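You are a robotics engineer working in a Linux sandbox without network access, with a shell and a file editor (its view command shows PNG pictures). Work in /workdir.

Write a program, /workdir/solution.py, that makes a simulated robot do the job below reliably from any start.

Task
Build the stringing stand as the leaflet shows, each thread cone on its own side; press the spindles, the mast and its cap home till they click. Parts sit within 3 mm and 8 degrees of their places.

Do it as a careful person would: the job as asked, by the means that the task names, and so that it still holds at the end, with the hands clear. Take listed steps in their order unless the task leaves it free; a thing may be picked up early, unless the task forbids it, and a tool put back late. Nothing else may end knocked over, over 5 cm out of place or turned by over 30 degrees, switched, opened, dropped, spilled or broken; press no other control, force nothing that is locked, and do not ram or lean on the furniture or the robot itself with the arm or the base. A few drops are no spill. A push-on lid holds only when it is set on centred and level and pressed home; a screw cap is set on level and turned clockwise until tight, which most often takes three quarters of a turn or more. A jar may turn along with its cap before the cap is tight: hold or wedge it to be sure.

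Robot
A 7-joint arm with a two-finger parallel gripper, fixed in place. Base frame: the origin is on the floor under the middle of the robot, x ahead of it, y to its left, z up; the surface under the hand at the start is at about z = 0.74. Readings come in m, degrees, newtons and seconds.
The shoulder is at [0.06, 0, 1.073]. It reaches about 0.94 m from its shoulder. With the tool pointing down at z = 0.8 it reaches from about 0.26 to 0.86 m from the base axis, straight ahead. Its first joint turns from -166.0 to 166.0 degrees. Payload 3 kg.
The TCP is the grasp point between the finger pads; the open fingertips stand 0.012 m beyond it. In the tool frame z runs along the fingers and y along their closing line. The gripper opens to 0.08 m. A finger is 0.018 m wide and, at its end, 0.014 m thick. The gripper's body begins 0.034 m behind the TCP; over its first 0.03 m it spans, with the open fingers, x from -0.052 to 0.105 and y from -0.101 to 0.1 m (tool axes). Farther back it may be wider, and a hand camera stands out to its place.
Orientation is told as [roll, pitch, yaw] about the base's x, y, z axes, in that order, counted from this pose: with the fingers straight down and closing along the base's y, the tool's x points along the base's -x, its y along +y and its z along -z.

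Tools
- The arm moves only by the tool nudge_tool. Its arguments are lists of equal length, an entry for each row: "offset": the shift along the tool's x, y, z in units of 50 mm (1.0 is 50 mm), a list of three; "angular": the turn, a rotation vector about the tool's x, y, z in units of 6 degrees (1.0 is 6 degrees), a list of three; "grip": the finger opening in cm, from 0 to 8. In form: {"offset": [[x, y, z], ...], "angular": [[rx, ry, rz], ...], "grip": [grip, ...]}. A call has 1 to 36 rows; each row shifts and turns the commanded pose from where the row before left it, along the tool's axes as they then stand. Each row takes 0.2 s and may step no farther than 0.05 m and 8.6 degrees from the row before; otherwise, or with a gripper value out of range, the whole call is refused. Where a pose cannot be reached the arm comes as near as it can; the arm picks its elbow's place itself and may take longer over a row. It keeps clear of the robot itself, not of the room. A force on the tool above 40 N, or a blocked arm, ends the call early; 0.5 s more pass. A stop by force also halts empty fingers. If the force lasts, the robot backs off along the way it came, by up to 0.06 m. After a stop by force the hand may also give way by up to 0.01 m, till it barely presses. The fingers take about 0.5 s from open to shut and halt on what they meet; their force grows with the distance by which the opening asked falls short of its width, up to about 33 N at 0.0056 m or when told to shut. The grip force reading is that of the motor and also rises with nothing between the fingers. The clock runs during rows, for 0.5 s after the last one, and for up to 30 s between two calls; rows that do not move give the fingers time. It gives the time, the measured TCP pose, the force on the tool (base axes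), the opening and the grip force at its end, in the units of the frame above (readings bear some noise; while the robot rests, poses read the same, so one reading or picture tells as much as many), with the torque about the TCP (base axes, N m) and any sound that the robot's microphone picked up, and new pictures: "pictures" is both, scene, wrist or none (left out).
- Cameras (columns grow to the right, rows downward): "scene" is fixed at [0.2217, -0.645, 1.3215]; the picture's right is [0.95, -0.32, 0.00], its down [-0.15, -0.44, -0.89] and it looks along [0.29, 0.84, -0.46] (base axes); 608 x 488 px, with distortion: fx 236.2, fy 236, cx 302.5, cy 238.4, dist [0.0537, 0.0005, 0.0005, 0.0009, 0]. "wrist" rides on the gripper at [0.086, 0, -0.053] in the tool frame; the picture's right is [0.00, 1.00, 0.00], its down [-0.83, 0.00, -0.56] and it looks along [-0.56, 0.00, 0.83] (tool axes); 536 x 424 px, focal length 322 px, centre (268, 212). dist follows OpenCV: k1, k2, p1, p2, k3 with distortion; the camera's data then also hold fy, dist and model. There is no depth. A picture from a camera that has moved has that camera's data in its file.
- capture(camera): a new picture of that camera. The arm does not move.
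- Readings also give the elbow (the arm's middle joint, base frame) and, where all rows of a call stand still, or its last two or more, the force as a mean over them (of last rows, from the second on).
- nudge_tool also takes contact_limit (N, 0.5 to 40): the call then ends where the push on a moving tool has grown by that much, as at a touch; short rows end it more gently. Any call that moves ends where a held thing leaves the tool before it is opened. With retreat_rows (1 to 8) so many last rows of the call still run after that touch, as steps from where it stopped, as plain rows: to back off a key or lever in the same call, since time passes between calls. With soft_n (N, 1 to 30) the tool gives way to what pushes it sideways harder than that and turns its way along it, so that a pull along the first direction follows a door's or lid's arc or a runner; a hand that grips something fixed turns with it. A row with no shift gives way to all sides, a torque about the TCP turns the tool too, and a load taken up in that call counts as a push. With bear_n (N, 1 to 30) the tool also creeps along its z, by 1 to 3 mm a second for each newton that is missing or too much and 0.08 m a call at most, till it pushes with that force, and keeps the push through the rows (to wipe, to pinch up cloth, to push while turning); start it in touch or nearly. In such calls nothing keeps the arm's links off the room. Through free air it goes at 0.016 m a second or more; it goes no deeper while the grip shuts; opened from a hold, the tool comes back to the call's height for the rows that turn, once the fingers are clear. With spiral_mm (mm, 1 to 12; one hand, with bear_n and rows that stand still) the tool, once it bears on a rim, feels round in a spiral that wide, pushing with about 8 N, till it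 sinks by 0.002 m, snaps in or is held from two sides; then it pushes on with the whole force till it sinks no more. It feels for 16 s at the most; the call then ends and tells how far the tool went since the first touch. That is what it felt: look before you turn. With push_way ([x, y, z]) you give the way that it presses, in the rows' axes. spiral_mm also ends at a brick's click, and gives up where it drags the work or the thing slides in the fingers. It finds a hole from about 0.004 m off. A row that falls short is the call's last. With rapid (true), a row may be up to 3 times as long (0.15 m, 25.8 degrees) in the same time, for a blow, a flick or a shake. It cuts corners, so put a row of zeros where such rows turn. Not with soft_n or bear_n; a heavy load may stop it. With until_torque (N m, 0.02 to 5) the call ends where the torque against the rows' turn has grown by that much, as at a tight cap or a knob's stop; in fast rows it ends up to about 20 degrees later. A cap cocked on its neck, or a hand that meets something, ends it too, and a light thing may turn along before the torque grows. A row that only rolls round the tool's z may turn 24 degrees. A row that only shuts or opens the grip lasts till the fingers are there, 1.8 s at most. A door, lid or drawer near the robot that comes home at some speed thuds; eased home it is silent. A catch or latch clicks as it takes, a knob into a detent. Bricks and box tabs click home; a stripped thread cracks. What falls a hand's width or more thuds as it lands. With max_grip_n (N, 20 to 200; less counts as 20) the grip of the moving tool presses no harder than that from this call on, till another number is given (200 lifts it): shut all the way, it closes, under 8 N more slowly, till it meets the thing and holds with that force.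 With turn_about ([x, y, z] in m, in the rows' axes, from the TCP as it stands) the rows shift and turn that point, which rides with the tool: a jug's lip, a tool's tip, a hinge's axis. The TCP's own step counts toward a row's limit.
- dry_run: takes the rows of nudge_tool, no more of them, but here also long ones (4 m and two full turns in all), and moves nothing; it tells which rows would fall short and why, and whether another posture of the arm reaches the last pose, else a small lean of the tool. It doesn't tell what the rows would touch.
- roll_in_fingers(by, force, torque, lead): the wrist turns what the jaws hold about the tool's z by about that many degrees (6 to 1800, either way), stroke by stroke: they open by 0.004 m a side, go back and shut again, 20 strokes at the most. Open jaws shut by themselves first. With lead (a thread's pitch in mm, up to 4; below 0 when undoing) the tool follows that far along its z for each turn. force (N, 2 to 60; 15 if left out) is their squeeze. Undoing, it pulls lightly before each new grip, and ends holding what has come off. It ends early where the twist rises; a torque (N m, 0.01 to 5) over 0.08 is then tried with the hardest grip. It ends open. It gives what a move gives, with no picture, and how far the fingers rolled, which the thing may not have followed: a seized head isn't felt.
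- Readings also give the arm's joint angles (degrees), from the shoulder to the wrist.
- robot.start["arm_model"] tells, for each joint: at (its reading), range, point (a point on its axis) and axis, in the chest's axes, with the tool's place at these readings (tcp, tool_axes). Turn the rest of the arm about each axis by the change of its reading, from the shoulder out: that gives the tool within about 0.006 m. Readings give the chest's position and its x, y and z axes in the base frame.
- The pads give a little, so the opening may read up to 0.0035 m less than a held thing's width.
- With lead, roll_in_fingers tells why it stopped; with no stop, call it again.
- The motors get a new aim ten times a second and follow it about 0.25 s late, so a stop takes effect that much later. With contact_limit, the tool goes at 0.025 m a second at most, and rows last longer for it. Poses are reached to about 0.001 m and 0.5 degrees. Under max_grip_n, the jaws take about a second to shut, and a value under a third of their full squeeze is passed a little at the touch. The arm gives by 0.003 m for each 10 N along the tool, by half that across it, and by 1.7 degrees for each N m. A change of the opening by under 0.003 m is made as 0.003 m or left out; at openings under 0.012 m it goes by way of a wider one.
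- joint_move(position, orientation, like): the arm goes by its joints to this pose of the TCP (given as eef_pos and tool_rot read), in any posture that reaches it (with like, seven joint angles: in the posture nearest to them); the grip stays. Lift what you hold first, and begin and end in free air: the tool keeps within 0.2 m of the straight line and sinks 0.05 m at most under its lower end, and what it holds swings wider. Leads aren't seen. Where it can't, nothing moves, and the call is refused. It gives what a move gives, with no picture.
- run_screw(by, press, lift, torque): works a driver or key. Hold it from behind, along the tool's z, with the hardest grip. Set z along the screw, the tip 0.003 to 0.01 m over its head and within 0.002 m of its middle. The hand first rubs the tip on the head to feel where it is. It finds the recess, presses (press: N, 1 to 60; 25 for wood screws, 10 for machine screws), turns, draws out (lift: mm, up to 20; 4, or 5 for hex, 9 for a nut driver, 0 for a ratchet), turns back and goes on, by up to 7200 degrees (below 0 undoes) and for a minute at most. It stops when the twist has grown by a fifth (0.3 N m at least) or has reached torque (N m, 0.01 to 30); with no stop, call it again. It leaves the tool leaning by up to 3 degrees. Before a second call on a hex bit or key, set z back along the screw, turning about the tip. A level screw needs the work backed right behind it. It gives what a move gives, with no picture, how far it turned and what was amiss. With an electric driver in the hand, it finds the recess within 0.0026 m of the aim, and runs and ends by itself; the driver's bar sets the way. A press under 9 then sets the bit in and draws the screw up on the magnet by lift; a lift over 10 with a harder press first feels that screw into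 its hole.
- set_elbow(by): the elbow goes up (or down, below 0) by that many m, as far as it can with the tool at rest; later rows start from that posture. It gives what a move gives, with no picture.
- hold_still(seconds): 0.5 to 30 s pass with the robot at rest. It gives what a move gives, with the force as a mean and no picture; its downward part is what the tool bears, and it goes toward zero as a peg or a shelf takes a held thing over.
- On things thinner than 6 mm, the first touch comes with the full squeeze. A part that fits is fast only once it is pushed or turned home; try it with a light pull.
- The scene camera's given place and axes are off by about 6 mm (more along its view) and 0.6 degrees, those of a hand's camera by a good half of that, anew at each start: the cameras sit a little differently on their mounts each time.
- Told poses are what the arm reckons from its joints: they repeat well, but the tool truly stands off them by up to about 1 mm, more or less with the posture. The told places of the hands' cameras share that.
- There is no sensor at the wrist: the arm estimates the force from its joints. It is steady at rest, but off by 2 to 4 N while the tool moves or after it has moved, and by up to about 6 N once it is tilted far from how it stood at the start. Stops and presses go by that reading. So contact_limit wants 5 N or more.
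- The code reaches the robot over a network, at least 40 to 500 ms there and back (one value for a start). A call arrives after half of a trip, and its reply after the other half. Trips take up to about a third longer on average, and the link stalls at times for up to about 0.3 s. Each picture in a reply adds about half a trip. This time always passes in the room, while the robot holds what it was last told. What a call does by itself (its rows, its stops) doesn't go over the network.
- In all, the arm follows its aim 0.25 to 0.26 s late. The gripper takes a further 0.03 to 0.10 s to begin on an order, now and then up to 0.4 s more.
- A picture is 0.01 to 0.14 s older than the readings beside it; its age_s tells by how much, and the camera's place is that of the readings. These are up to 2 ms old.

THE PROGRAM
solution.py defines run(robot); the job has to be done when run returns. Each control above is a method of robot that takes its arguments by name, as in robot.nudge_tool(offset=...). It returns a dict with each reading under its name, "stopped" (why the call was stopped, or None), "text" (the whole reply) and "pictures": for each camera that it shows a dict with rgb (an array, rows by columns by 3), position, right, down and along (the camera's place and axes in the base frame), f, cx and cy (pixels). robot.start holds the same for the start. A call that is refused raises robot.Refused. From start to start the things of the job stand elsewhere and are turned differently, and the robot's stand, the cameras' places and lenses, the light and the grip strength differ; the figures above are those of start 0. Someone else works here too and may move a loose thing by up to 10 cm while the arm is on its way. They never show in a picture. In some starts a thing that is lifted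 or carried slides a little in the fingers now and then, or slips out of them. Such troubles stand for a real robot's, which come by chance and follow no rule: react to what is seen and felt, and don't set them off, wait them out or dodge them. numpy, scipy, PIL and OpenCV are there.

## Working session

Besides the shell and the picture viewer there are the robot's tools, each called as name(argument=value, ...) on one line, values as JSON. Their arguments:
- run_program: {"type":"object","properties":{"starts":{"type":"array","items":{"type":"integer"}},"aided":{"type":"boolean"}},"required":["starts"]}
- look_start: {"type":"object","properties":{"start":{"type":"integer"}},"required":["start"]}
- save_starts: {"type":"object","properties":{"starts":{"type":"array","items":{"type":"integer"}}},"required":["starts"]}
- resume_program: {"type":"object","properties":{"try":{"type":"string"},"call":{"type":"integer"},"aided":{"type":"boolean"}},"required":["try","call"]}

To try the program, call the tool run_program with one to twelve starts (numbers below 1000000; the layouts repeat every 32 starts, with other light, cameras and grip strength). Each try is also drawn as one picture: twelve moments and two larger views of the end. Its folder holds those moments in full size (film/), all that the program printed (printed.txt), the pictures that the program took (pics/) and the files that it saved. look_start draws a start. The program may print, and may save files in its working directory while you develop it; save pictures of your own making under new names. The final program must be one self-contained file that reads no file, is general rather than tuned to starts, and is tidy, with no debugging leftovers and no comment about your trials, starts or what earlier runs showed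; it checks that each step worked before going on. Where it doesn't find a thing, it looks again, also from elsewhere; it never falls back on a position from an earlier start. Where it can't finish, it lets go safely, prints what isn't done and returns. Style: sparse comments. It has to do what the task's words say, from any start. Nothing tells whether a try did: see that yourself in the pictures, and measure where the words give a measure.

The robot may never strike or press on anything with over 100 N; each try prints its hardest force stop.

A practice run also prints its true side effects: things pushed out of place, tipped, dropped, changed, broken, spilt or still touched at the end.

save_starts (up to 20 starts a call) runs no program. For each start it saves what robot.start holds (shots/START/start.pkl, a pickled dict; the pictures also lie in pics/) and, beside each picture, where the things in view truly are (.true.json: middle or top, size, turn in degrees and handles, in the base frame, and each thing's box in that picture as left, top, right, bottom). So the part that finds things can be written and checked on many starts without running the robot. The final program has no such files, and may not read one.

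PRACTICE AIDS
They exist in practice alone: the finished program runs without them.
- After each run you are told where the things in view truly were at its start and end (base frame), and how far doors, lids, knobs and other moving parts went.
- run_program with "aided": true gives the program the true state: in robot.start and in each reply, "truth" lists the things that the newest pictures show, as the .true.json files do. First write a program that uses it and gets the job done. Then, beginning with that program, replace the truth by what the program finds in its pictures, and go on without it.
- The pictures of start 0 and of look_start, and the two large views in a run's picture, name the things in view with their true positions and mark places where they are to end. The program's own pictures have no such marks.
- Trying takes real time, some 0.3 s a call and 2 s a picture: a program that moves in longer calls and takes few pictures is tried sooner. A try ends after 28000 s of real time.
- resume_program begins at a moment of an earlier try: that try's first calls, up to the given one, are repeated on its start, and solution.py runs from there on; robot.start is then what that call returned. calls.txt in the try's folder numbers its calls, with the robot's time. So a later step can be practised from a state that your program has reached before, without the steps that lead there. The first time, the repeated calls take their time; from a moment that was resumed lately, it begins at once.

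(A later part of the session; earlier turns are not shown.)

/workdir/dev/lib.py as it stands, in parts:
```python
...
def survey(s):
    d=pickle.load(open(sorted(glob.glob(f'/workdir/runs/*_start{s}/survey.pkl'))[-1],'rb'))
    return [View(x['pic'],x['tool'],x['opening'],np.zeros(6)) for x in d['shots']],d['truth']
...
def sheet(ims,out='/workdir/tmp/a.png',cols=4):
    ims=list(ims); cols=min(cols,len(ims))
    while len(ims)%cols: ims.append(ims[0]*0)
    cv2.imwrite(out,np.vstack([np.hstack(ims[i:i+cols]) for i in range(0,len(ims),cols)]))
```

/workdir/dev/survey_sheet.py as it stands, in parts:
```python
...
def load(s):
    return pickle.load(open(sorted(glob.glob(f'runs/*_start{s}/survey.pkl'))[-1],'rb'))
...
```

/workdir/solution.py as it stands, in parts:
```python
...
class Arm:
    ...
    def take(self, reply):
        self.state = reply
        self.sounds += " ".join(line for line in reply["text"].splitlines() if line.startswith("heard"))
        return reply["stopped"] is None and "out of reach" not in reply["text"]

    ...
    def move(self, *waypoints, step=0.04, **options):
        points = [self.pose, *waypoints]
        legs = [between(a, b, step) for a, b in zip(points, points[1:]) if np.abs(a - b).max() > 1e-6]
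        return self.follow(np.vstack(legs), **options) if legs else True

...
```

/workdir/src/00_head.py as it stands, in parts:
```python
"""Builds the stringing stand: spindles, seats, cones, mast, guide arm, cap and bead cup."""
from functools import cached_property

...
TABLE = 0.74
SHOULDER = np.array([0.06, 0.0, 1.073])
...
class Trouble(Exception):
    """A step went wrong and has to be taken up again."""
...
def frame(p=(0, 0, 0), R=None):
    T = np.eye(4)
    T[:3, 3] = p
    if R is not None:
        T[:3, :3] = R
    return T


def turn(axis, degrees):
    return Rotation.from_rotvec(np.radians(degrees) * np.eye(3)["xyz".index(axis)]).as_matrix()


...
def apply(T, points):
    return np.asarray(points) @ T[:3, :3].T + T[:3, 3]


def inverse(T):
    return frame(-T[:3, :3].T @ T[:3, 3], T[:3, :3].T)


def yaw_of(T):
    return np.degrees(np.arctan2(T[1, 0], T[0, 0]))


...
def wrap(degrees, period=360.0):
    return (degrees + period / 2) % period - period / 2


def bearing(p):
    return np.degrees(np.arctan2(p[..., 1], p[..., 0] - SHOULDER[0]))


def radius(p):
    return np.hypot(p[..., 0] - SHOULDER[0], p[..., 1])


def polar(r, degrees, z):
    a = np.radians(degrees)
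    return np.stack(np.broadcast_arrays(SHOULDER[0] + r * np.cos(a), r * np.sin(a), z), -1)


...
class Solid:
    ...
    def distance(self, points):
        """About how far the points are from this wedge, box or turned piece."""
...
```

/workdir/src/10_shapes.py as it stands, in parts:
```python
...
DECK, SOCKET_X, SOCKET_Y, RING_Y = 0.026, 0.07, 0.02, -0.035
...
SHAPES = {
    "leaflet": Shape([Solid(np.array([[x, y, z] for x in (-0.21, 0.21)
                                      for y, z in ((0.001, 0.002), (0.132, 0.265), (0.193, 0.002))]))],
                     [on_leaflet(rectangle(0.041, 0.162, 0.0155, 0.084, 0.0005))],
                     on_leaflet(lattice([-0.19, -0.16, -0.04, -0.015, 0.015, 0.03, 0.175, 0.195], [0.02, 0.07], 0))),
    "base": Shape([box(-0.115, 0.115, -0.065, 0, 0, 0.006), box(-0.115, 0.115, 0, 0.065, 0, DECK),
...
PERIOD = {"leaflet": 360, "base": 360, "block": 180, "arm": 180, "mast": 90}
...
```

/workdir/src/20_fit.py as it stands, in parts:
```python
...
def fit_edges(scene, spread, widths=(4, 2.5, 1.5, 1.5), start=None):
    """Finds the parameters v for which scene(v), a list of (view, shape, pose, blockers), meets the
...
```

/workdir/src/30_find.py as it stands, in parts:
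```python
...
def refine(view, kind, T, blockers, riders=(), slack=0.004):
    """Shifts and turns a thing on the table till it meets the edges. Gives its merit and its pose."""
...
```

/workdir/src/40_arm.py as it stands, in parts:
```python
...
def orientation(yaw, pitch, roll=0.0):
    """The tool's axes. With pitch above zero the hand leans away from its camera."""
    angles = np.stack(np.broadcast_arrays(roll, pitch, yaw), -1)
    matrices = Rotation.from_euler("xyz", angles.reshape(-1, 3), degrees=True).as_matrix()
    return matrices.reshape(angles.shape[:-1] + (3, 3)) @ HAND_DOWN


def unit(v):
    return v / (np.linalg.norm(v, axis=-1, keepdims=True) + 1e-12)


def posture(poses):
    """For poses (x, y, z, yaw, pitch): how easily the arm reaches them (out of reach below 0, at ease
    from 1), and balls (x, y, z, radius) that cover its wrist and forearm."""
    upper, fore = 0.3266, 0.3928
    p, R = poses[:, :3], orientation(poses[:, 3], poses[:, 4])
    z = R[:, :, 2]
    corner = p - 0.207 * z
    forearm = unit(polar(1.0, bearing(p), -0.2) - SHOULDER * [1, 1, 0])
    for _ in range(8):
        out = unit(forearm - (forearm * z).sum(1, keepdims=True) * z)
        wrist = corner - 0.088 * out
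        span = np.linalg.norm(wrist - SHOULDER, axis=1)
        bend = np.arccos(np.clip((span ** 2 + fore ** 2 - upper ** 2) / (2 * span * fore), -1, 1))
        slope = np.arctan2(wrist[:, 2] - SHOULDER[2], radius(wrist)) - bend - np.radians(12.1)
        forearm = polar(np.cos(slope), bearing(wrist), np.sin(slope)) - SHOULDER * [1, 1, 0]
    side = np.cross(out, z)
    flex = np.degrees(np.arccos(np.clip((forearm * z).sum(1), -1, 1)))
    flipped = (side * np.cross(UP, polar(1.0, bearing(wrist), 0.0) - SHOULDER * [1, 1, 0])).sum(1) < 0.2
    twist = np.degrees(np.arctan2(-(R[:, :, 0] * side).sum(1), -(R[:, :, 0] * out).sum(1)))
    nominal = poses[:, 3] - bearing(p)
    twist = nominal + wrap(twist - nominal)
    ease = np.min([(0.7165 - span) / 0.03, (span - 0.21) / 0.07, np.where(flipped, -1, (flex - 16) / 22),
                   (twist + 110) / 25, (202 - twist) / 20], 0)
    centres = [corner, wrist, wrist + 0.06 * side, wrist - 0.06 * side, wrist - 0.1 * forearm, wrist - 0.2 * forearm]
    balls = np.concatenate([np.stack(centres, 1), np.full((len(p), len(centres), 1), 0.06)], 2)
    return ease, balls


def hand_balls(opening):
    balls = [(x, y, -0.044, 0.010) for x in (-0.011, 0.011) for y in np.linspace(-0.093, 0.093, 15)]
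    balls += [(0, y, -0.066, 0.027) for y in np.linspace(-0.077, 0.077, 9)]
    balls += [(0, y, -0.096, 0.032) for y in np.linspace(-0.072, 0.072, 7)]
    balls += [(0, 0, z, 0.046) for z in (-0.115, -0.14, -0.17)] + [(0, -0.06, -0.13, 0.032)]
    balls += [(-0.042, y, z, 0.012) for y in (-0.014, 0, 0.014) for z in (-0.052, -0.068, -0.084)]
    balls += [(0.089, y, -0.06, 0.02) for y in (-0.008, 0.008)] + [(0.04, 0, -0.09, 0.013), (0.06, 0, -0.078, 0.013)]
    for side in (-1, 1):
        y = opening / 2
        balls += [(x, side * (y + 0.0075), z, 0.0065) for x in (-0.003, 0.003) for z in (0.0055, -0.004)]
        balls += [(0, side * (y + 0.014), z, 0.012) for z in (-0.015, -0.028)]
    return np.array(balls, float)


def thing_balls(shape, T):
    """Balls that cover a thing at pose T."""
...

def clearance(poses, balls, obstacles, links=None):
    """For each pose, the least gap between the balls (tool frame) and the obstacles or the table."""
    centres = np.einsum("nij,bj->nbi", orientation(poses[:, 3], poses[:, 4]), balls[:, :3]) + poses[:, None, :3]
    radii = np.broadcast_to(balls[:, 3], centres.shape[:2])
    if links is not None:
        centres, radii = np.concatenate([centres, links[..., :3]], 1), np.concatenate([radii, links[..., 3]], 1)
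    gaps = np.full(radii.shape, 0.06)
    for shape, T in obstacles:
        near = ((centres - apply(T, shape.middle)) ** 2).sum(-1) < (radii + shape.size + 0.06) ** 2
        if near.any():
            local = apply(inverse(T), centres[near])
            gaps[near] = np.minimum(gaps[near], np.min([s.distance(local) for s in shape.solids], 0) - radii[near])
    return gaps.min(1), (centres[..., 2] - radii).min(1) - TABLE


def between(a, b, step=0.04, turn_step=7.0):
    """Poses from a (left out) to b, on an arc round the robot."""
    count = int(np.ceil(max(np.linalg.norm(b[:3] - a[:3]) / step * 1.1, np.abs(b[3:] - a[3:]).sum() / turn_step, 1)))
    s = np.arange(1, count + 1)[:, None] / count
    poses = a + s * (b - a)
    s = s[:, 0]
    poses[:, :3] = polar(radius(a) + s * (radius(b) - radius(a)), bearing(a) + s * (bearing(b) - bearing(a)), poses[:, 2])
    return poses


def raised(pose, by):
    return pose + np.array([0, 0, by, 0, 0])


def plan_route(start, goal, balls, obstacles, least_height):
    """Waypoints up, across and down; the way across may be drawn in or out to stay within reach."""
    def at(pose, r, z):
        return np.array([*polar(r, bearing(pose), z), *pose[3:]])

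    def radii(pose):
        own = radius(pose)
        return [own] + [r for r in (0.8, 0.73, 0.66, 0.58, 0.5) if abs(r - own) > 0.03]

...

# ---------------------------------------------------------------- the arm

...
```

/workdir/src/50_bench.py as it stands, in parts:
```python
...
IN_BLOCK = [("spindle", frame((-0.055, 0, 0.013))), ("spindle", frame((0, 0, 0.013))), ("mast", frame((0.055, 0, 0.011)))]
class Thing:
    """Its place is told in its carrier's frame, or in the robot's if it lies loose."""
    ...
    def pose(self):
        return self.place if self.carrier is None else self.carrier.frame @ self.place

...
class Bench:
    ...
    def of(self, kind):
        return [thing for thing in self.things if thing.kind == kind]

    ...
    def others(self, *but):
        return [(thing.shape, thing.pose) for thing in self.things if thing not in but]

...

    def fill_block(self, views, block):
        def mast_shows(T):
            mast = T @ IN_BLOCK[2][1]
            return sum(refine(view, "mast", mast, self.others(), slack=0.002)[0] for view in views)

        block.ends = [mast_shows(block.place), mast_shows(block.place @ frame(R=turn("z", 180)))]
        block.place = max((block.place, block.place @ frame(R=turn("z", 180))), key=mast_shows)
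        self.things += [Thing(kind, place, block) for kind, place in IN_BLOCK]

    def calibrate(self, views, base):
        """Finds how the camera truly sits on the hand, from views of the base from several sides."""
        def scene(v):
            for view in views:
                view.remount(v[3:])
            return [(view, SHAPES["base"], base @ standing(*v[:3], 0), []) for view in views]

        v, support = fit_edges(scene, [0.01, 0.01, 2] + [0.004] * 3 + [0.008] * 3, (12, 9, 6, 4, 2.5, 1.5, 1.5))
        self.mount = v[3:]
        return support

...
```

```bash
cd /workdir && python3 - <<'E'
p='/workdir/src/50_bench.py'; s=open(p).read()
old=s[s.index('    def fill_block'):s.index('    def calibrate')]
new='''    def fill_block(self, views, block):
        """Turns the block so that its outer spindle is where the pictures show it."""
        def spindle_shows(T):
            total = 0.0
            for view in views:
                spindle = refine(view, "block", T, [])[1] @ IN_BLOCK[0][1]
                total += fit_edges(lambda v: [(view, SHAPES["spindle"], spindle @ frame((*v, 0)), [])], [0.001] * 2, (2, 1.5))[1]
            return total

        block.place = max((block.place, block.place @ frame(R=turn("z", 180))), key=spindle_shows)
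        self.things += [Thing(kind, place, block) for kind, place in IN_BLOCK]

'''
s=s.replace(old,new); open(p,'w').write(s)
p='/workdir/src/40_arm.py'; s=open(p).read()
old=s[s.index('def clearance'):s.index('def between')]
new='''def clearance(poses, balls, obstacles, links=None):
    """For each pose, the gap from the balls (tool frame) to each obstacle, and each ball's height."""
    centres = np.einsum("nij,bj->nbi", orientation(poses[:, 3], poses[:, 4]), balls[:, :3]) + poses[:, None, :3]
    radii = np.broadcast_to(balls[:, 3], centres.shape[:2])
    heights = centres[..., 2] - radii - TABLE
    if links is not None:
        centres, radii = np.concatenate([centres, links[..., :3]], 1), np.concatenate([radii, links[..., 3]], 1)
    gaps = np.full((len(poses), len(obstacles) + 1), 0.06)
    for i, (shape, T) in enumerate(obstacles):
        near = ((centres - apply(T, shape.middle)) ** 2).sum(-1) < (radii + shape.size + 0.06) ** 2
        if near.any():
            local = apply(inverse(T), centres[near])
            gap = np.full(radii.shape, 0.06)
            gap[near] = np.min([s.distance(local) for s in shape.solids], 0) - radii[near]
            gaps[:, i] = gap.min(1)
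    return gaps, heights


'''
s=s.replace(old,new)
old=s[s.index('def plan_route'):s.index('# ---------------------------------------------------------------- the arm')]
new='''def strain(poses, rise, opening, obstacles):
    """What it costs to come straight down to each pose from that far above it; inf where it can't be done."""
    balls = hand_balls(opening)
    levels = np.linspace(0, rise, int(rise / 0.02) + 2)
    stack = np.vstack([raised(poses, level) for level in levels])
    ease, links = posture(stack)
    gaps, heights = clearance(stack, balls, obstacles, links)
    gaps[:, -1] = heights[:, balls[:, 2] < -0.03].min(1)
    ease, gaps = ease.reshape(len(levels), -1).min(0), gaps.reshape(len(levels), len(poses), -1).min(0)
    cost = 6 * np.exp(-ease.clip(0) / 0.3) + 12 * np.exp(-gaps.clip(0) / 0.006).sum(1)
    return np.where((ease > 0) & (gaps.min(1) > 0.0015), cost, np.inf)


def plan_route(start, goal, balls, obstacles, least_height):
    """Waypoints up, across and down; the way across is drawn in or out where the reach asks for it."""
    def at(pose, r, z):
        return np.array([*polar(r, bearing(pose), z), *pose[3:]])

    def fault(points, ease_wanted, gap_wanted):
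        poses = np.vstack([between(a, b, 0.02) for a, b in zip(points, points[1:])])
        ease, links = posture(poses)
        return max(ease_wanted - ease.min(), 0) * 0.05 + max(gap_wanted - clearance(poses, balls, obstacles, links)[0].min(), 0)

    def exits(pose, z):
        """Ways from a pose to that height, with their faults."""
        own, z = radius(pose), max(z, pose[2])
        ease = min(posture(pose[None])[0][0] - 0.05, 0.5)
        gap = min(clearance(pose[None], balls, obstacles)[0].min() - 0.002, 0.025)
        ways = []
        for r in [own] + [r for r in (0.8, 0.72, 0.64, 0.56, 0.48) if abs(r - own) > 0.03]:
            tries = [[at(pose, own, level), at(pose, r, z)] for level in (z, (z + pose[2]) / 2, pose[2])]
            ways.append(min(((fault([pose, *way], ease, gap) + 0.0005 * i, abs(r - own), way) for i, way in enumerate(tries)),
                            key=lambda way: way[0]))
        return ways

    ends = np.array([start, goal])
    lowest = max(ends[:, 2].min(), (ends[:, 2] + least_height - clearance(ends, balls, [])[1].min(1)).max())
    ease = min(posture(ends)[0].min() - 0.05, 0.5)
    gap = min(clearance(ends, balls, obstacles)[0].min() - 0.002, 0.025)
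    best = (0.02, None)
    for z in lowest + np.arange(0, 0.3, 0.04):
        downs = exits(goal, z)
        pairs = [(up[0] + down[0], up[1] + down[1], up[2], down[2]) for up in exits(start, z) for down in downs]
        for wrong, _, up, down in sorted(pairs, key=lambda pair: 100 * pair[0] + pair[1]):
            if wrong < best[0]:
                wrong += fault([up[1], down[1]], ease, gap)
            if wrong < best[0]:
                best = (wrong, [*up, *down[::-1], goal])
            if wrong < 0.0025:
                return best[1]
    if best[1] is None:
        raise Trouble("no clear way for the arm")
    return best[1]


'''
s=s.replace(old,new); open(p,'w').write(s)
E
cat > src/60_plan.py <<'E'


# ---------------------------------------------------------------- choosing grips

# The width between the pads, the height of the grip, and how far the fingertips keep above the foot.
Grip = namedtuple("Grip", "width height toe")
GRIPS = {"spindle": Grip(0.013, 0.079, 0), "mast": Grip(0.0148, 0.17, 0), "seat": Grip(0.056, 0, 0.002),
         "lime": Grip(0.045, 0.091, 0), "violet": Grip(0.045, 0.091, 0), "arm": Grip(0.0218, 0, 0.002),
         "cap": Grip(0.024, 0, 0.004), "cup": Grip(0.051, 0, 0.0115)}
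PITCHES = np.arange(-35, 51, 5.0)
HOVER = 0.03

# A part's place on the base, how far above it the part enters, where it is let go, and whether it clicks.
Step = namedtuple("Step", "name kind place entry drop clicks")


def leaflet_steps(lime_side):
    def at(side, z):
        return frame((side * SOCKET_X, SOCKET_Y, z))

    sides = (("lime", lime_side), ("violet", -lime_side))
    return ([Step(f"spindle for the {cone} cone", "spindle", at(side, 0.011), 0.015, 0, True) for cone, side in sides]
            + [Step(f"seat for the {cone} cone", "seat", at(side, DECK), 0.086, 0.043, False) for cone, side in sides]
            + [Step(f"{cone} cone", cone, at(side, 0.036), 0.076, 0, False) for cone, side in sides]
            + [Step("mast", "mast", at(0, 0.009), 0.017, 0, True),
               Step("guide arm", "arm", at(0, 0.187), 0.021, 0, False),
               Step("mast cap", "cap", at(0, 0.199), 0.009, 0, True),
               Step("bead cup", "cup", frame((0, RING_Y, 0.006)), 0.009, 0, False)])


def tool_at(pose):
    return frame(pose[:3], orientation(pose[3], pose[4]))


def yaws_near(point, yaw, period):
    yaws = yaw + period * np.arange(-720 // period, 720 // period)
    return yaws[np.abs(yaws - bearing(point) - 45) < 175]


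def wide_for(kind):
    return min(GRIPS[kind].width + 0.022, 0.08)


def rise_over(kind):
    """How far the hand rises from its grip till the fingertips are well over the part."""
    return SHAPES[kind].high[2] - GRIPS[kind].height + 0.035


def grasps(thing, pitch):
    """The poses with this pitch in which the hand can close on a thing."""
    grip, T = GRIPS[thing.kind], thing.pose
    angle = np.radians(pitch)
    point = apply(T, (0, 0, max(grip.height, grip.toe + 0.012 * np.cos(angle) + 0.0095 * abs(np.sin(angle)))))
    yaws = yaws_near(point, yaw_of(T) if thing.kind in PERIOD else 0, PERIOD.get(thing.kind, 10))
    return np.array([[*point, yaw, pitch] for yaw in yaws])


def placing(held, target, yaw):
    """The pose with this yaw that brings a part, held thus in the tool's frame, upright to the target."""
    pitch = np.degrees(np.arctan2(held[0, 2], -held[2, 2]))
    return np.array([*(target[:3, 3] - orientation(yaw, pitch) @ held[:3, 3]), yaw, pitch])


def aligned_yaw(held, target):
    return yaw_of(target) - yaw_of(tool_at(placing(held, target, 0)) @ held)


def best_placing(kind, held, target, rise, obstacles):
    yaws = yaws_near(target[:3, 3], aligned_yaw(held, target) if kind in PERIOD else 0, PERIOD.get(kind, 10))
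    poses = np.array([placing(held, target, yaw) for yaw in yaws])
    return cheapest(poses, strain(poses, rise, GRIPS[kind].width + 0.01, obstacles))


def cheapest(poses, costs):
    costs = costs + ((poses[:, 3] - bearing(poses) - 20) / 150) ** 2 + ((poses[:, 4] - 15) / 25) ** 2
    return costs.min(), poses[costs.argmin()]


def best_grasps(thing, obstacles):
    """For each pitch at which a thing can be taken: the cost and the pose."""
    body = hand_balls(0.08)
    body = body[body[:, 2] < -0.03]
    options = []
    for pitch in PITCHES:
        poses = grasps(thing, pitch)
        if clearance(poses[:1], body, [(thing.shape, thing.pose)])[0].min() > 0.001:
            options.append(cheapest(poses, strain(poses, rise_over(thing.kind), wide_for(thing.kind), obstacles)))
    return [option for option in options if option[0] < np.inf]


def best_transfer(thing, target, rise, obstacles):
    """The cheapest grasp from which a thing can be brought to the target: the cost and both poses."""
    best = (np.inf, None, None)
    for cost, grasp in best_grasps(thing, obstacles):
        more, place = best_placing(thing.kind, inverse(tool_at(grasp)) @ thing.pose, target, rise, obstacles)
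        if cost + more < best[0]:
            best = (cost + more, grasp, place)
    return best
E
sed -i 's/^from functools import cached_property/from collections import namedtuple\nfrom functools import cached_property/' src/00_head.py
cat > dev/t_plan.py <<'E'
exec(open('/workdir/dev/lib.py').read())
def world(s):
    det,th=pickle.load(open(f'/workdir/tmp/world{s%32}.pkl','rb')); b=Bench(None)
    if 'leaflet' not in dict(th): th=th+[('leaflet',dict(det)['leaflet'])]
    b.things=[Thing(k,T) for k,T in th if k not in('spindle','mast')]
    b.things+=[Thing(k,T,b.of('block')[0]) for k,T in IN_BLOCK]
    return b
if __name__=='__main__':
  for s in map(int,sys.argv[1:]):
    b=world(s); base=b.of('base')[0]; txt=''; t0=time.time()
    for st in leaflet_steps(-1):
        target=frame((0,0,st.drop))@base.pose@st.place; rise=st.entry-st.drop+HOVER
        opts=[(*best_transfer(t,target,rise,b.others(t)),t) for t in b.of(st.kind) if t.carrier is not base]
        c,g,p,t=min(opts,key=lambda o:o[0])
        if c==np.inf:
            gs=best_grasps(t,b.others(t)); txt+=f' [{st.kind} INF grasps {[int(x[1][4]) for x in gs]}]'
        else:
            if c>9: txt+=f' {st.kind} {c:.0f}(p{g[4]:.0f} y{g[3]-bearing(g):.0f}/{p[3]-bearing(p):.0f})'
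            held=inverse(tool_at(g))@t.pose
            for name,a,z,balls in (('to',np.array([*polar(.52,bearing(g),1.12),bearing(g),15]),raised(g,rise_over(t.kind)),hand_balls(wide_for(t.kind))),
                         ('carry',raised(g,.03),raised(p,rise),np.vstack([hand_balls(GRIPS[t.kind].width),thing_balls(t.shape,held)]))):
                try: plan_route(a,z,balls,b.others(t),.135)
                except Trouble: txt+=f' [{st.kind} NOROUTE {name}]'
        t.place,t.carrier=st.place,base
    print(s,f'{time.time()-t0:.0f}s base r{radius(base.middle):.2f} y{wrap(yaw_of(base.pose)+90-bearing(base.middle)):.0f}',txt,flush=True)
E
export OMP_NUM_THREADS=1 OPENBLAS_NUM_THREADS=1; (python3 dev/t_plan.py $(seq 0 15) > tmp/o1 2>&1 &  python3 dev/t_plan.py $(seq 16 31) > tmp/o2 2>&1; wait); cat tmp/o1 tmp/o2
```

```text
0 8s base r0.64 y83  [cup INF grasps [-35, -30, -25, -20, -15, -10, -5, 0, 5, 10, 15, 20, 25, 30, 35, 40, 45, 50]]
1 8s base r0.55 y127  lime 11(p40 y167/23) cup 18(p50 y91/-47)
2 10s base r0.57 y-1  [cup INF grasps [-35, -30, -25, -20, -15, -10, -5, 0, 5, 10, 15, 20, 25, 30, 35, 40, 45, 50]]
3 10s base r0.64 y9  [cup INF grasps [-35, -30, -25, -20, -15, 15, 20, 25, 30, 35, 40, 45, 50]]
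4 9s base r0.55 y5  [cup INF grasps [-35, -30, -25, -20, -15, -10, -5, 0, 5, 10, 15, 20, 25, 30, 35, 40, 45, 50]]
5 10s base r0.63 y-173  cup 21(p-30 y103/184)
6 9s base r0.62 y0  [arm INF grasps []] [cup INF grasps [-35, -30, -25, -20, -15, -10, 10, 15, 20, 25, 30, 35, 40, 45, 50]]
7 10s base r0.64 y10  [cap INF grasps []] [cup INF grasps [-35, -30, -25, -20, -15, -10, -5, 0, 5, 10, 15, 20, 25, 30, 35, 40, 45, 50]]
8 9s base r0.60 y-3  [cup INF grasps [-35, -30, -25, -20, -15, -10, -5, 0, 5, 10, 15, 20, 25, 30, 35, 40, 45, 50]]
9 10s base r0.66 y140  cup 21(p-30 y81/144)
10 10s base r0.63 y9  cap 14(p25 y-121/95) [cup INF grasps [-35, -30, -25, -20, -15, -10, -5, 5, 10, 15, 20, 25, 30, 35, 40, 45, 50]]
11 10s base r0.41 y-83  cup 16(p50 y16/93)
12 10s base r0.46 y-81  cup 16(p50 y88/94)
13 11s base r0.56 y-64  cup 24(p45 y20/110)
14 9s base r0.45 y-147  cup 16(p50 y102/29)
15 11s base r0.55 y5  [cup INF grasps [-35, -30, -25, -20, -15, -10, 10, 15, 20, 25, 30, 35, 40, 45, 50]]
16 10s base r0.49 y58  [cup INF grasps [-35, -30, -25, -20, -15, -10, -5, 0, 5, 10, 15, 20, 25, 30, 35, 40, 45, 50]]
17 10s base r0.57 y10  [cup INF grasps [-35, -30, -25, -20, -15, -10, -5, 0, 5, 10, 15, 20, 25, 30, 35, 40, 45, 50]]
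18 11s base r0.58 y-76  cup 16(p50 y73/100)
19 11s base r0.56 y105  cup 19(p50 y77/-68)
20 8s base r0.47 y10  seat 14(p45 y152/13) [cup INF grasps [-35, -30, -25, -20, -15, -10, -5, 5, 10, 15, 20, 25, 30, 35, 40, 45, 50]]
21 9s base r0.52 y6  [cup INF grasps [-35, -30, -25, -20, -15, -10, -5, 0, 5, 10, 15, 20, 25, 30, 35, 40, 45, 50]]
22 8s base r0.38 y17  [cup INF grasps [-35, -30, -25, -20, -15, -10, -5, 0, 5, 10, 15, 20, 25, 30, 35, 40, 45, 50]]
23 10s base r0.60 y-5  cap 10(p20 y194/85) [cup INF grasps [-35, -30, -25, -20, -15, -10, -5, 0, 5, 10, 15, 20, 25, 30, 35, 40, 45, 50]]
24 9s base r0.56 y9  [arm INF grasps []] [cup INF grasps [-35, -30, -25, -20, -15, -10, -5, 0, 5, 10, 15, 20, 25, 30, 35, 40, 45, 50]]
25 11s base r0.61 y-3  [cup INF grasps [-20, -15, -10, 15, 20, 25, 30, 40]]
26 11s base r0.62 y-2  cap 17(p5 y-36/82) [cup INF grasps [-35, -30, -25, -20, -15, -10, -5, 0, 5, 10, 15, 20, 25, 30, 35, 40, 45, 50]]
27 12s base r0.52 y11  [cup INF grasps [-35, -30, -25, -20, -15, -10, -5, 0, 5, 10, 15, 20, 25, 30, 35, 40, 45, 50]]
28 10s base r0.45 y162  seat 11(p35 y155/19) cup 18(p50 y62/-21)
29 11s base r0.43 y119  cup 18(p50 y49/-54)
30 11s base r0.46 y-24  [cup INF grasps [-35, -30, -25, -20, -15, -10, -5, 0, 5, 10, 15, 20, 25, 30, 35, 40, 45, 50]]
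31 13s base r0.75 y162  [cup INF grasps [-35, -30, -25, -20, -15, -10, -5, 0, 5, 10, 15, 20, 25, 30, 35, 40, 45, 50]]
```

```bash
cd /workdir && python3 - <<'E'
exec(open('/workdir/dev/t_plan.py').read().split("if __name__")[0])
d=pickle.load(open('shots/22/start.pkl','rb'))
for j in d['arm_model']['joints'] if isinstance(d['arm_model'],dict) and 'joints' in d['arm_model'] else [d['arm_model']]: print(j)
src=open('src/40_arm.py').read()
exec(src[src.index('def posture'):src.index('def hand_balls')].replace('return ease, balls','return span,flex,twist,flipped').replace('def posture','def parts'))
for r in (.35,.45,.55,.62):
    print(r,[(p,[round(float(x[0]),2) for x in parts(np.array([[*polar(r,0,.765),0,p]]))][1::2]) for p in (0,-10,-15,-20,-25)])
# cup clearance vs pitch
b=world(2); base=b.of('base')[0]; obst=[(base.shape,base.pose)]+[(SHAPES[s.kind],base.pose@s.place) for s in leaflet_steps(-1)[:-1]]
print([s.kind for s in leaflet_steps(-1)[:-1]])
for p in (0,-5,-10,-15,-20,-25):
    h=.0115+.012*np.cos(np.radians(p))+.0095*abs(np.sin(np.radians(p)))
    q=np.array([[*apply(base.pose,(0,RING_Y,.006+h+dz)),yaw_of(base.pose)+90,p] for dz in (0,.02,.04)])
    print(p,(clearance(q,hand_balls(.06),obst)[0].min(0)*1e3).round(0),(clearance(q,hand_balls(.06),obst,posture(q)[1])[0].min(0)*1e3).round(0))
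ims=[]
for s,k in((6,'arm'),(24,'arm'),(7,'cap')):
    V,tr=survey(32+s); ims.append(np.ascontiguousarray(V[3].rgb[::-1,::-1,::-1].astype(np.uint8)) if s!=7 else np.ascontiguousarray(V[2].rgb[::-1,::-1,::-1].astype(np.uint8)))
    b=world(s); t=b.of(k)[0]
    oth=[o for o in b.things if o is not t and o.carrier is None]
    for p in (-20,0,20,40):
        q=grasps(t,p); g,_=clearance(q,hand_balls(wide_for(k)),[(o.shape,o.pose) for o in oth],posture(q)[1]); e=posture(q)[0]
        i=np.argsort(-np.minimum(g.min(1),e*.02))[:2]
        print(s,p,[(round(q[j,3]-bearing(q[j])),round(e[j],1),oth[g[j,:-1].argmin()].kind,round(g[j].min()*1e3)) for j in i])
sheet(ims)
E
```

```text
{'at': [2.11, -6.38, -2.72, 135.23, -0.38, 51.18, -0.32], 'range': [[-164.0, 164.0], [-99.0, 99.0], [-164.0, 164.0], [6.0, 174.0], [-164.0, 164.0], [-33.0, 179.0], [-209.0, 119.0]], 'point': [[0.06, 0.0, 0.0], [0.06, 0.0, 0.0], [0.0249, -0.0013, 0.314], [0.1069, -0.0022, 0.3232], [0.4577, -0.0049, 0.1465], [0.4577, -0.0049, 0.1465], [0.5456, -0.0054, 0.0395]], 'axis': [[0.0, 0.0, 1.0], [-0.0369, 0.9993, 0.0], [-0.1111, -0.0041, 0.9938], [0.0104, 0.9999, 0.0053], [0.7787, -0.0048, -0.6274], [0.0063, 1.0, 0.0002], [-0.0006, 0.0002, -1.0]], 'slides': [False, False, False, False, False, False, False], 'tcp': [0.5455, -0.0054, -0.0605], 'tool_axes': [[-1.0, 0.0007, 0.0006], [0.0007, 1.0, 0.0002], [-0.0006, 0.0002, -1.0]]}
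0.35 [(0, [1.8, 0.0]), (-10, [7.48, 1.0]), (-15, [1.04, 1.0]), (-20, [5.58, 1.0]), (-25, [12.41, 1.0])]
0.45 [(0, [12.08, 0.0]), (-10, [17.88, 1.0]), (-15, [11.13, 1.0]), (-20, [4.27, 1.0]), (-25, [2.72, 1.0])]
0.55 [(0, [22.47, 0.0]), (-10, [6.83, 0.0]), (-15, [22.9, 1.0]), (-20, [15.54, 1.0]), (-25, [8.16, 1.0])]
0.62 [(0, [30.4, 0.0]), (-10, [14.72, 0.0]), (-15, [6.86, 0.0]), (-20, [25.4, 1.0]), (-25, [17.37, 1.0])]
['spindle', 'spindle', 'seat', 'seat', 'lime', 'violet', 'mast', 'arm', 'cap']
0 [ 5. 18. 18. 22. 22.  0.  0. -6. -2. -3. 60.] [  5.  18.  18.  22.  22.   0.   0.  -6.  -2. -13.  60.]
-5 [ 5. 27. 27. 23. 23.  9.  9. -2.  8.  9. 60.] [ 5. 27. 27. 23. 23.  9.  9. -2.  8.  4. 60.]
-10 [ 5. 33. 33. 25. 25. 17. 17.  3. 18. 19. 60.] [ 5. 33. 33. 25. 25. 17. 17.  3. 18. 19. 60.]
-15 [ 4. 39. 39. 26. 26. 21. 21.  8. 22. 29. 60.] [  4.  39.  39.  26.  26.  21.  21.  -6.  -3. -19.  60.]
-20 [ 4. 43. 43. 25. 25. 22. 22. 14. 28. 35. 60.] [  4.  43.  43.  25.  25.  22.  22.   3.   6. -10.  60.]
-25 [ 4. 47. 47. 25. 25. 22. 22. 20. 34. 40. 60.] [ 4. 47. 47. 25. 25. 22. 22. 17. 18.  4. 60.]
6 -20 [(-60, np.float64(-0.4), 'leaflet', -13), (120, np.float64(-2.5), 'leaflet', -26)]
6 0 [(-60, np.float64(-1.3), 'leaflet', -20), (120, np.float64(-1.3), 'leaflet', -20)]
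6 20 [(120, np.float64(-0.4), 'leaflet', -13), (-60, np.float64(-2.5), 'leaflet', -26)]
6 40 [(120, np.float64(0.1), 'leaflet', -12), (-60, np.float64(-4.0), 'leaflet', -28)]
24 -20 [(-59, np.float64(0.9), 'leaflet', -1), (121, np.float64(0.5), 'leaflet', -2)]
24 0 [(-59, np.float64(1.4), 'leaflet', 0), (121, np.float64(1.4), 'leaflet', 0)]
24 20 [(121, np.float64(0.9), 'leaflet', -1), (-59, np.float64(0.5), 'leaflet', -2)]
24 40 [(121, np.float64(1.1), 'leaflet', -6), (-59, np.float64(-1.1), 'leaflet', -7)]
7 -20 [(-50, np.float64(1.1), 'leaflet', 12), (60, np.float64(0.8), 'leaflet', 12)]
7 0 [(-50, np.float64(-0.1), 'leaflet', 3), (20, np.float64(-0.1), 'base', 32)]
7 20 [(140, np.float64(0.9), 'leaflet', 22), (150, np.float64(0.7), 'base', 32)]
7 40 [(140, np.float64(0.5), 'base', 13), (-120, np.float64(1.1), 'base', 11)]
```

View /workdir/tmp/a.png

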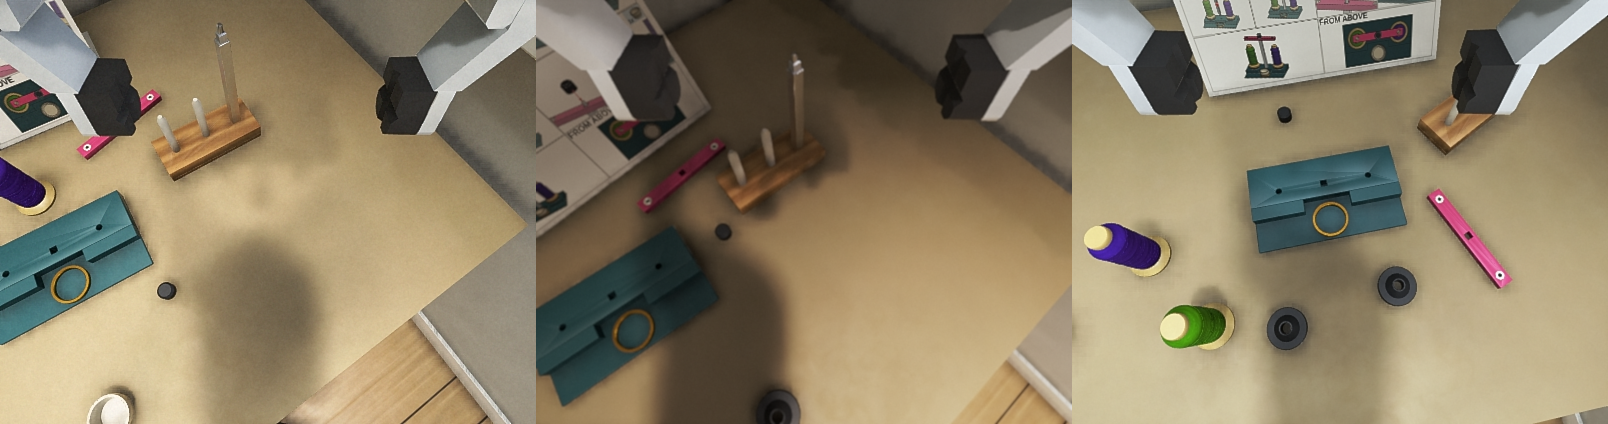

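```bash
cd /workdir && cat > dev/exp_wrist.py <<'E'
def run(robot):
    a=Arm(robot); b=-13.0
    a.move(np.array([*polar(.5,b,1.08),b,0]))
    for r in (.35,.45,.58):
        for dy,pitch in ((0,-15),(10,-15),(25,-15),(55,-15),(85,-15),(10,-25)):
            top=np.array([*polar(r,b,1.0),b+dy,pitch]); low=raised(top,-.2)
            ok0=a.move(top); j0=a.state['joint angles']
            ok1=a.move(low,step=.02); j1=a.state['joint angles']; err=np.linalg.norm(a.position-low[:3])
            ok2=a.move(top,step=.02); ok3=a.move(np.array([*polar(.5,b,1.08),b,0])); j2=a.state['joint angles']
            print(r,dy,pitch,int(ok0),int(ok1),int(ok2),int(ok3),'top',[round(j0[i]) for i in (2,4,5)],'low',[round(j1[i]) for i in (2,4,5,6)],'%.1f'%(err*1e3),'back',[round(j2[i]) for i in (2,4,5)])
            if abs(j2[4])>60 or abs(j2[2])>30:
                a.take(robot.joint_move(position=polar(.5,b,1.08).tolist(),orientation=[0,0,b],like=[b,0,0,120,0,60,0]))
E
cat src/*.py dev/exp_wrist.py > solution.py
```

```text
(no output)
```

run_program(starts=[48])

```text
start 48: the program ran to its end; ended at 214 s after 75 calls; force stops 0; side effects: none; picture: runs/015_start48/film.png
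truly, at the start (base frame, m): stringing stand base middle [0.536, -0.103, 0.753], turned -44.0 degrees; cone seat middle [0.491, 0.314, 0.751], turned -23.0 degrees; lime thread cone middle [0.737, 0.224, 0.798], turned -90.0 degrees; cone seat middle [0.712, 0.117, 0.751], turned -110.0 degrees; violet thread cone middle [0.612, 0.192, 0.798], turned 72.0 degrees; thread guide arm middle [0.512, -0.366, 0.746], turned 160.0 degrees; small bead cup middle [0.733, 0.339, 0.753], turned -118.0 degrees; cone spindle middle [0.715, -0.288, 0.803], turned -69.0 degrees; cone spindle middle [0.734, -0.34, 0.803], turned -69.0 degrees; square mast middle [0.754, -0.391, 0.85], turned -69.0 degrees; mast cap middle [0.702, 0.007, 0.75], turned 6.0 degrees
truly, at the end (base frame, m): stringing stand base middle [0.536, -0.103, 0.753], turned -44.0 degrees; cone seat middle [0.491, 0.314, 0.751], turned -23.0 degrees; lime thread cone middle [0.737, 0.224, 0.798], turned -90.0 degrees; cone seat middle [0.712, 0.117, 0.751], turned -110.0 degrees; violet thread cone middle [0.612, 0.192, 0.798], turned 72.0 degrees; thread guide arm middle [0.512, -0.366, 0.746], turned 160.0 degrees; small bead cup middle [0.733, 0.339, 0.753], turned -118.0 degrees; cone spindle middle [0.715, -0.288, 0.803], turned -69.0 degrees; cone spindle middle [0.734, -0.34, 0.803], turned -69.0 degrees; square mast middle [0.754, -0.391, 0.85], turned -69.0 degrees; mast cap middle [0.702, 0.007, 0.75], turned 6.0 degrees; spindle block middle [0.734, -0.34, 0.754], turned -69.0 degrees; stringing stand leaflet middle [0.909, -0.016, 0.873], turned -88.0 degrees
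0.35 0 -15 1 1 1 1 top [15, 17, 33] low [-29, -26, -18, 22] 1.8 back [-66, -22, 65]
0.35 10 -15 1 1 1 1 top [-4, 1, 32] low [-41, 111, 9, -102] 2.2 back [10, 2, 62]
0.35 25 -15 1 1 1 1 top [1, 13, 35] low [-29, 106, 9, -115] 0.7 back [8, 1, 61]
0.35 55 -15 1 1 1 1 top [-9, 12, 42] low [-22, 83, 15, -128] 0.8 back [6, 1, 62]
0.35 85 -15 1 1 1 1 top [-15, 10, 49] low [-20, 61, 21, -139] 1.8 back [4, 0, 62]
0.35 10 -25 1 1 1 1 top [47, 67, 43] low [114, 131, 27, -111] 0.8 back [69, 27, 67]
0.45 0 -15 1 1 1 1 top [1, 0, 29] low [0, -2, -8, 2] 0.9 back [-3, -1, 62]
0.45 10 -15 1 1 1 1 top [-6, 2, 28] low [13, 36, -6, -41] 0.9 back [-1, 0, 61]
0.45 25 -15 1 1 1 1 top [-8, 9, 31] low [5, 69, 3, -86] 1.2 back [-4, -1, 61]
0.45 55 -15 1 1 1 1 top [-16, 13, 39] low [-9, 62, 16, -110] 1.6 back [-4, -1, 61]
0.45 85 -15 1 1 1 1 top [-19, 15, 49] low [-15, 50, 26, -130] 1.6 back [-6, -1, 62]
0.45 10 -25 1 1 1 1 top [-12, 4, 15] low [-44, 120, 18, -108] 1.2 back [-5, -1, 61]
0.58 0 -15 1 1 1 1 top [-5, 1, 32] low [-2, 5, 6, -4] 0.9 back [-4, -1, 62]
0.58 10 -15 1 1 1 1 top [-5, 6, 32] low [1, 15, 7, -23] 0.4 back [-8, -1, 61]
0.58 25 -15 1 1 1 1 top [-9, 12, 34] low [2, 30, 11, -52] 1.4 back [-8, -1, 62]
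0.58 55 -15 1 1 1 1 top [-10, 20, 44] low [-4, 40, 22, -90] 1.2 back [-9, -2, 62]
0.58 85 -15 1 1 1 1 top [-12, 22, 55] low [-8, 35, 34, -115] 0.8 back [-10, -2, 62]
0.58 10 -25 1 1 1 1 top [-11, 15, 18] low [18, 46, -9, -55] 0.9 back [-13, -2, 61]
```

```bash
cd /workdir && python3 - <<'E'
p='/workdir/src/40_arm.py'; s=open(p).read()
old=s[s.index('def posture'):s.index('def hand_balls')]
new='''def posture(poses):
    """For poses (x, y, z, yaw, pitch): how easily the arm reaches them (out of reach below 0, at ease
    from 1), and balls (x, y, z, radius) that cover its wrist and forearm."""
    def heading(degrees, slope):
        return polar(np.cos(slope), degrees, np.sin(slope)) - SHOULDER * [1, 1, 0]

    upper, fore = 0.3266, 0.3928
    p, R = poses[:, :3], orientation(poses[:, 3], poses[:, 4])
    z = R[:, :, 2]
    corner = p - 0.207 * z
    left = heading(bearing(p) + 90, 0.0)
    ahead = np.cross(z, left)
    in_plane = np.abs((z * left).sum(1)) < 0.02
    out = unit(ahead)
    for _ in range(8):
        wrist = corner - 0.088 * out
        span = np.linalg.norm(wrist - SHOULDER, axis=1)
        bend = np.arccos(np.clip((span ** 2 + fore ** 2 - upper ** 2) / (2 * span * fore), -1, 1))
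        slope = np.arctan2(wrist[:, 2] - SHOULDER[2], radius(wrist)) - bend - np.radians(12.1)
        # The elbow yields a little, so the wrist swings as if the forearm were flatter.
        flatter = heading(bearing(wrist), slope + np.radians(8))
        out = unit(np.where(in_plane[:, None], ahead, flatter - (flatter * z).sum(1, keepdims=True) * z))
    forearm, side = heading(bearing(wrist), slope), np.cross(out, z)
    flex = np.degrees(np.arctan2((flatter * out).sum(1), (flatter * z).sum(1)))
    swing = np.degrees(np.arccos(np.clip((out * unit(ahead)).sum(1), -1, 1)))
    nominal = poses[:, 3] - bearing(p)
    twist = nominal + wrap(np.degrees(np.arctan2(-(R[:, :, 0] * side).sum(1), -(R[:, :, 0] * out).sum(1))) - nominal)
    ease = np.min([(0.7165 - span) / 0.03, (span - 0.21) / 0.07, (flex + 16) / 50, (90 - swing) / 40,
                   (twist + 110) / 25, (202 - twist) / 20], 0)
    centres = np.stack([corner, wrist, wrist + 0.06 * side, wrist - 0.06 * side, wrist - 0.1 * forearm, wrist - 0.2 * forearm], 1)
    radii = np.broadcast_to([0.052, 0.055, 0.055, 0.055, 0.06, 0.06], centres.shape[:2])
    return ease, np.concatenate([centres, radii[..., None]], 2)


'''
s=s.replace(old,new); open(p,'w').write(s)
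p='/workdir/src/60_plan.py'; s=open(p).read()
old=s[s.index('def yaws_near'):]
new='''def yaws_near(point, yaw, period):
    """The yaws within the wrist's range that suit a thing of this period, or any round thing."""
    if period is None:
        yaw, period = bearing(point), 6
    yaws = yaw + period * np.arange(-720 // period, 720 // period)
    return yaws[np.abs(yaws - bearing(point) - 45) < 175]


def wide_for(kind):
    return min(GRIPS[kind].width + 0.022, 0.08)


def rise_over(kind):
    """How far the hand rises from its grip till the fingertips are well over the part."""
    return SHAPES[kind].high[2] - GRIPS[kind].height + 0.035


def grasps(thing, pitch, spot):
    """The poses with this pitch in which the hand can close on a thing at this spot of its footprint."""
    grip, T = GRIPS[thing.kind], thing.pose
    angle = np.radians(pitch)
    point = apply(T, (*spot, max(grip.height, grip.toe + 0.012 * np.cos(angle) + 0.0095 * abs(np.sin(angle)))))
    period = min(PERIOD[thing.kind], 180) if thing.kind in PERIOD else None
    return np.array([[*point, yaw, pitch] for yaw in yaws_near(point, yaw_of(T), period)])


def placing(held, target, yaw):
    """The pose with this yaw that brings a part, held thus in the tool's frame, upright to the target."""
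    pitch = np.degrees(np.arctan2(held[0, 2], -held[2, 2]))
    return np.array([*(target[:3, 3] - orientation(yaw, pitch) @ held[:3, 3]), yaw, pitch])


def aligned_yaw(held, target):
    return yaw_of(target) - yaw_of(tool_at(placing(held, target, 0)) @ held)


def best_placing(kind, held, target, rise, obstacles):
    yaws = yaws_near(target[:3, 3], aligned_yaw(held, target), PERIOD.get(kind))
    if len(yaws) == 0:
        return np.inf, None
    poses = np.array([placing(held, target, yaw) for yaw in yaws])
    return cheapest(poses, strain(poses, rise, GRIPS[kind].width + 0.01, obstacles))


def cheapest(poses, costs):
    costs = costs + ((poses[:, 3] - bearing(poses) - 20) / 150) ** 2 + ((poses[:, 4] - 15) / 25) ** 2
    return costs.min(), poses[costs.argmin()]


def best_grasps(thing, obstacles, anywhere=False):
    """For each pitch at which a thing can be taken: the cost and the pose."""
    body = hand_balls(0.08)
    body = body[body[:, 2] < -0.03]
    spots = [(0, 0.0325 * (thing.kind == "base"))]
    if anywhere and thing.kind == "arm":
        spots += [(x, 0) for x in (-0.075, -0.05, -0.025, 0.025, 0.05, 0.075)]
    options = []
    for pitch in PITCHES:
        for spot in spots:
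            poses = grasps(thing, pitch, spot)
            costs = strain(poses, rise_over(thing.kind), wide_for(thing.kind), obstacles) + 40 * abs(spot[0])
            costs[clearance(poses, body, [(thing.shape, thing.pose)])[0].min(1) < 0.001] = np.inf
            options.append(cheapest(poses, costs))
    return sorted((option for option in options if option[0] < np.inf), key=lambda option: option[0])


def best_transfer(thing, options, target, rise, obstacles):
    """Of these grasps the one from which a thing is best brought to the target: the cost and both poses."""
    best = (np.inf, None, None)
    for cost, grasp in options:
        if cost < best[0]:
            more, place = best_placing(thing.kind, inverse(tool_at(grasp)) @ thing.pose, target, rise, obstacles)
            if cost + more < best[0]:
                best = (cost + more, grasp, place)
    return best
'''
s=s.replace(old,new)
s=s.replace('''"cup": Grip(0.051, 0, 0.0115)}''','''"cup": Grip(0.051, 0, 0.0115), "base": Grip(0.065, 0, 0.017)}''')
open(p,'w').write(s)
p='/workdir/dev/t_plan.py'; s=open(p).read()
s=s.replace("best_transfer(t,target","best_transfer(t,best_grasps(t,b.others(t)),target")
s=s.replace("gs=best_grasps(t,b.others(t)); txt+=f' [{st.kind} INF grasps {[int(x[1][4]) for x in gs]}]'","gs=best_grasps(t,b.others(t),True); txt+=f' [{st.kind} INF grasps {len(gs)} {[(round(x[0]),int(x[1][4])) for x in gs[:2]]}]'")
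open(p,'w').write(s)
E
export OMP_NUM_THREADS=1 OPENBLAS_NUM_THREADS=1; (python3 dev/t_plan.py $(seq 0 15) > tmp/o1 2>&1 &  python3 dev/t_plan.py $(seq 16 31) > tmp/o2 2>&1; wait); cat tmp/o1 tmp/o2
```

```text
0 15s base r0.64 y83  cup 17(p-25 y78/84)
1 15s base r0.55 y127  lime 9(p40 y162/18) cup 17(p50 y84/-48)
2 17s base r0.57 y-1  cup 16(p-15 y72/0)
3 17s base r0.64 y9  cup 16(p-20 y0/12)
4 14s base r0.55 y5  cup 16(p-15 y72/6)
5 15s base r0.63 y-173  cup 19(p-25 y84/186)
6 16s base r0.62 y0  [arm INF grasps 2 [(20, 5), (20, -5)]] cup 15(p-20 y90/0)
7 16s base r0.64 y10  [cap INF grasps 0 []] cup 15(p-20 y78/12)
8 17s base r0.60 y-3  cup 16(p-20 y90/-6)
9 18s base r0.66 y140  cup 20(p-30 y72/144)
10 18s base r0.63 y9  cap 12(p25 y-120/96) cup 19(p-25 y-66/12)
11 16s base r0.41 y-83  cup 18(p50 y18/90)
12 17s base r0.46 y-81  cup 18(p50 y78/96)
13 18s base r0.56 y-64  cup 19(p-20 y84/-66)
14 19s base r0.45 y-147  cup 16(p50 y96/30)
15 22s base r0.55 y5  cup 15(p-15 y96/6)
16 15s base r0.49 y58  cup 17(p-25 y66/60)
17 15s base r0.57 y10  cup 15(p-20 y66/12)
18 15s base r0.58 y-76  cup 17(p50 y66/102)
19 17s base r0.56 y105  cup 16(p50 y72/-72)
20 14s base r0.47 y10  seat 12(p45 y150/12) cup 19(p-25 y168/12)
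21 17s base r0.52 y6  cup 15(p-15 y84/6)
22 15s base r0.38 y17  [cup INF grasps 18 [(0, 15), (0, 20)]]
23 16s base r0.60 y-5  cap 9(p25 y186/84) cup 14(p-20 y72/-6)
24 18s base r0.56 y9  [arm INF grasps 0 []] cup 16(p-20 y78/12)
25 22s base r0.61 y-3  cup 23(p-15 y144/-6)
26 17s base r0.62 y-2  cap 13(p5 y-36/84) cup 16(p-15 y60/0)
27 19s base r0.52 y11  cup 15(p-15 y-54/12)
28 16s base r0.45 y162  seat 10(p40 y144/18) cup 16(p50 y60/-18)
29 20s base r0.43 y119  cup 18(p50 y48/-54)
30 21s base r0.46 y-24  cup 18(p-25 y54/-24)
31 18s base r0.75 y162  [cup INF grasps 18 [(0, 15), (0, 20)]]
```

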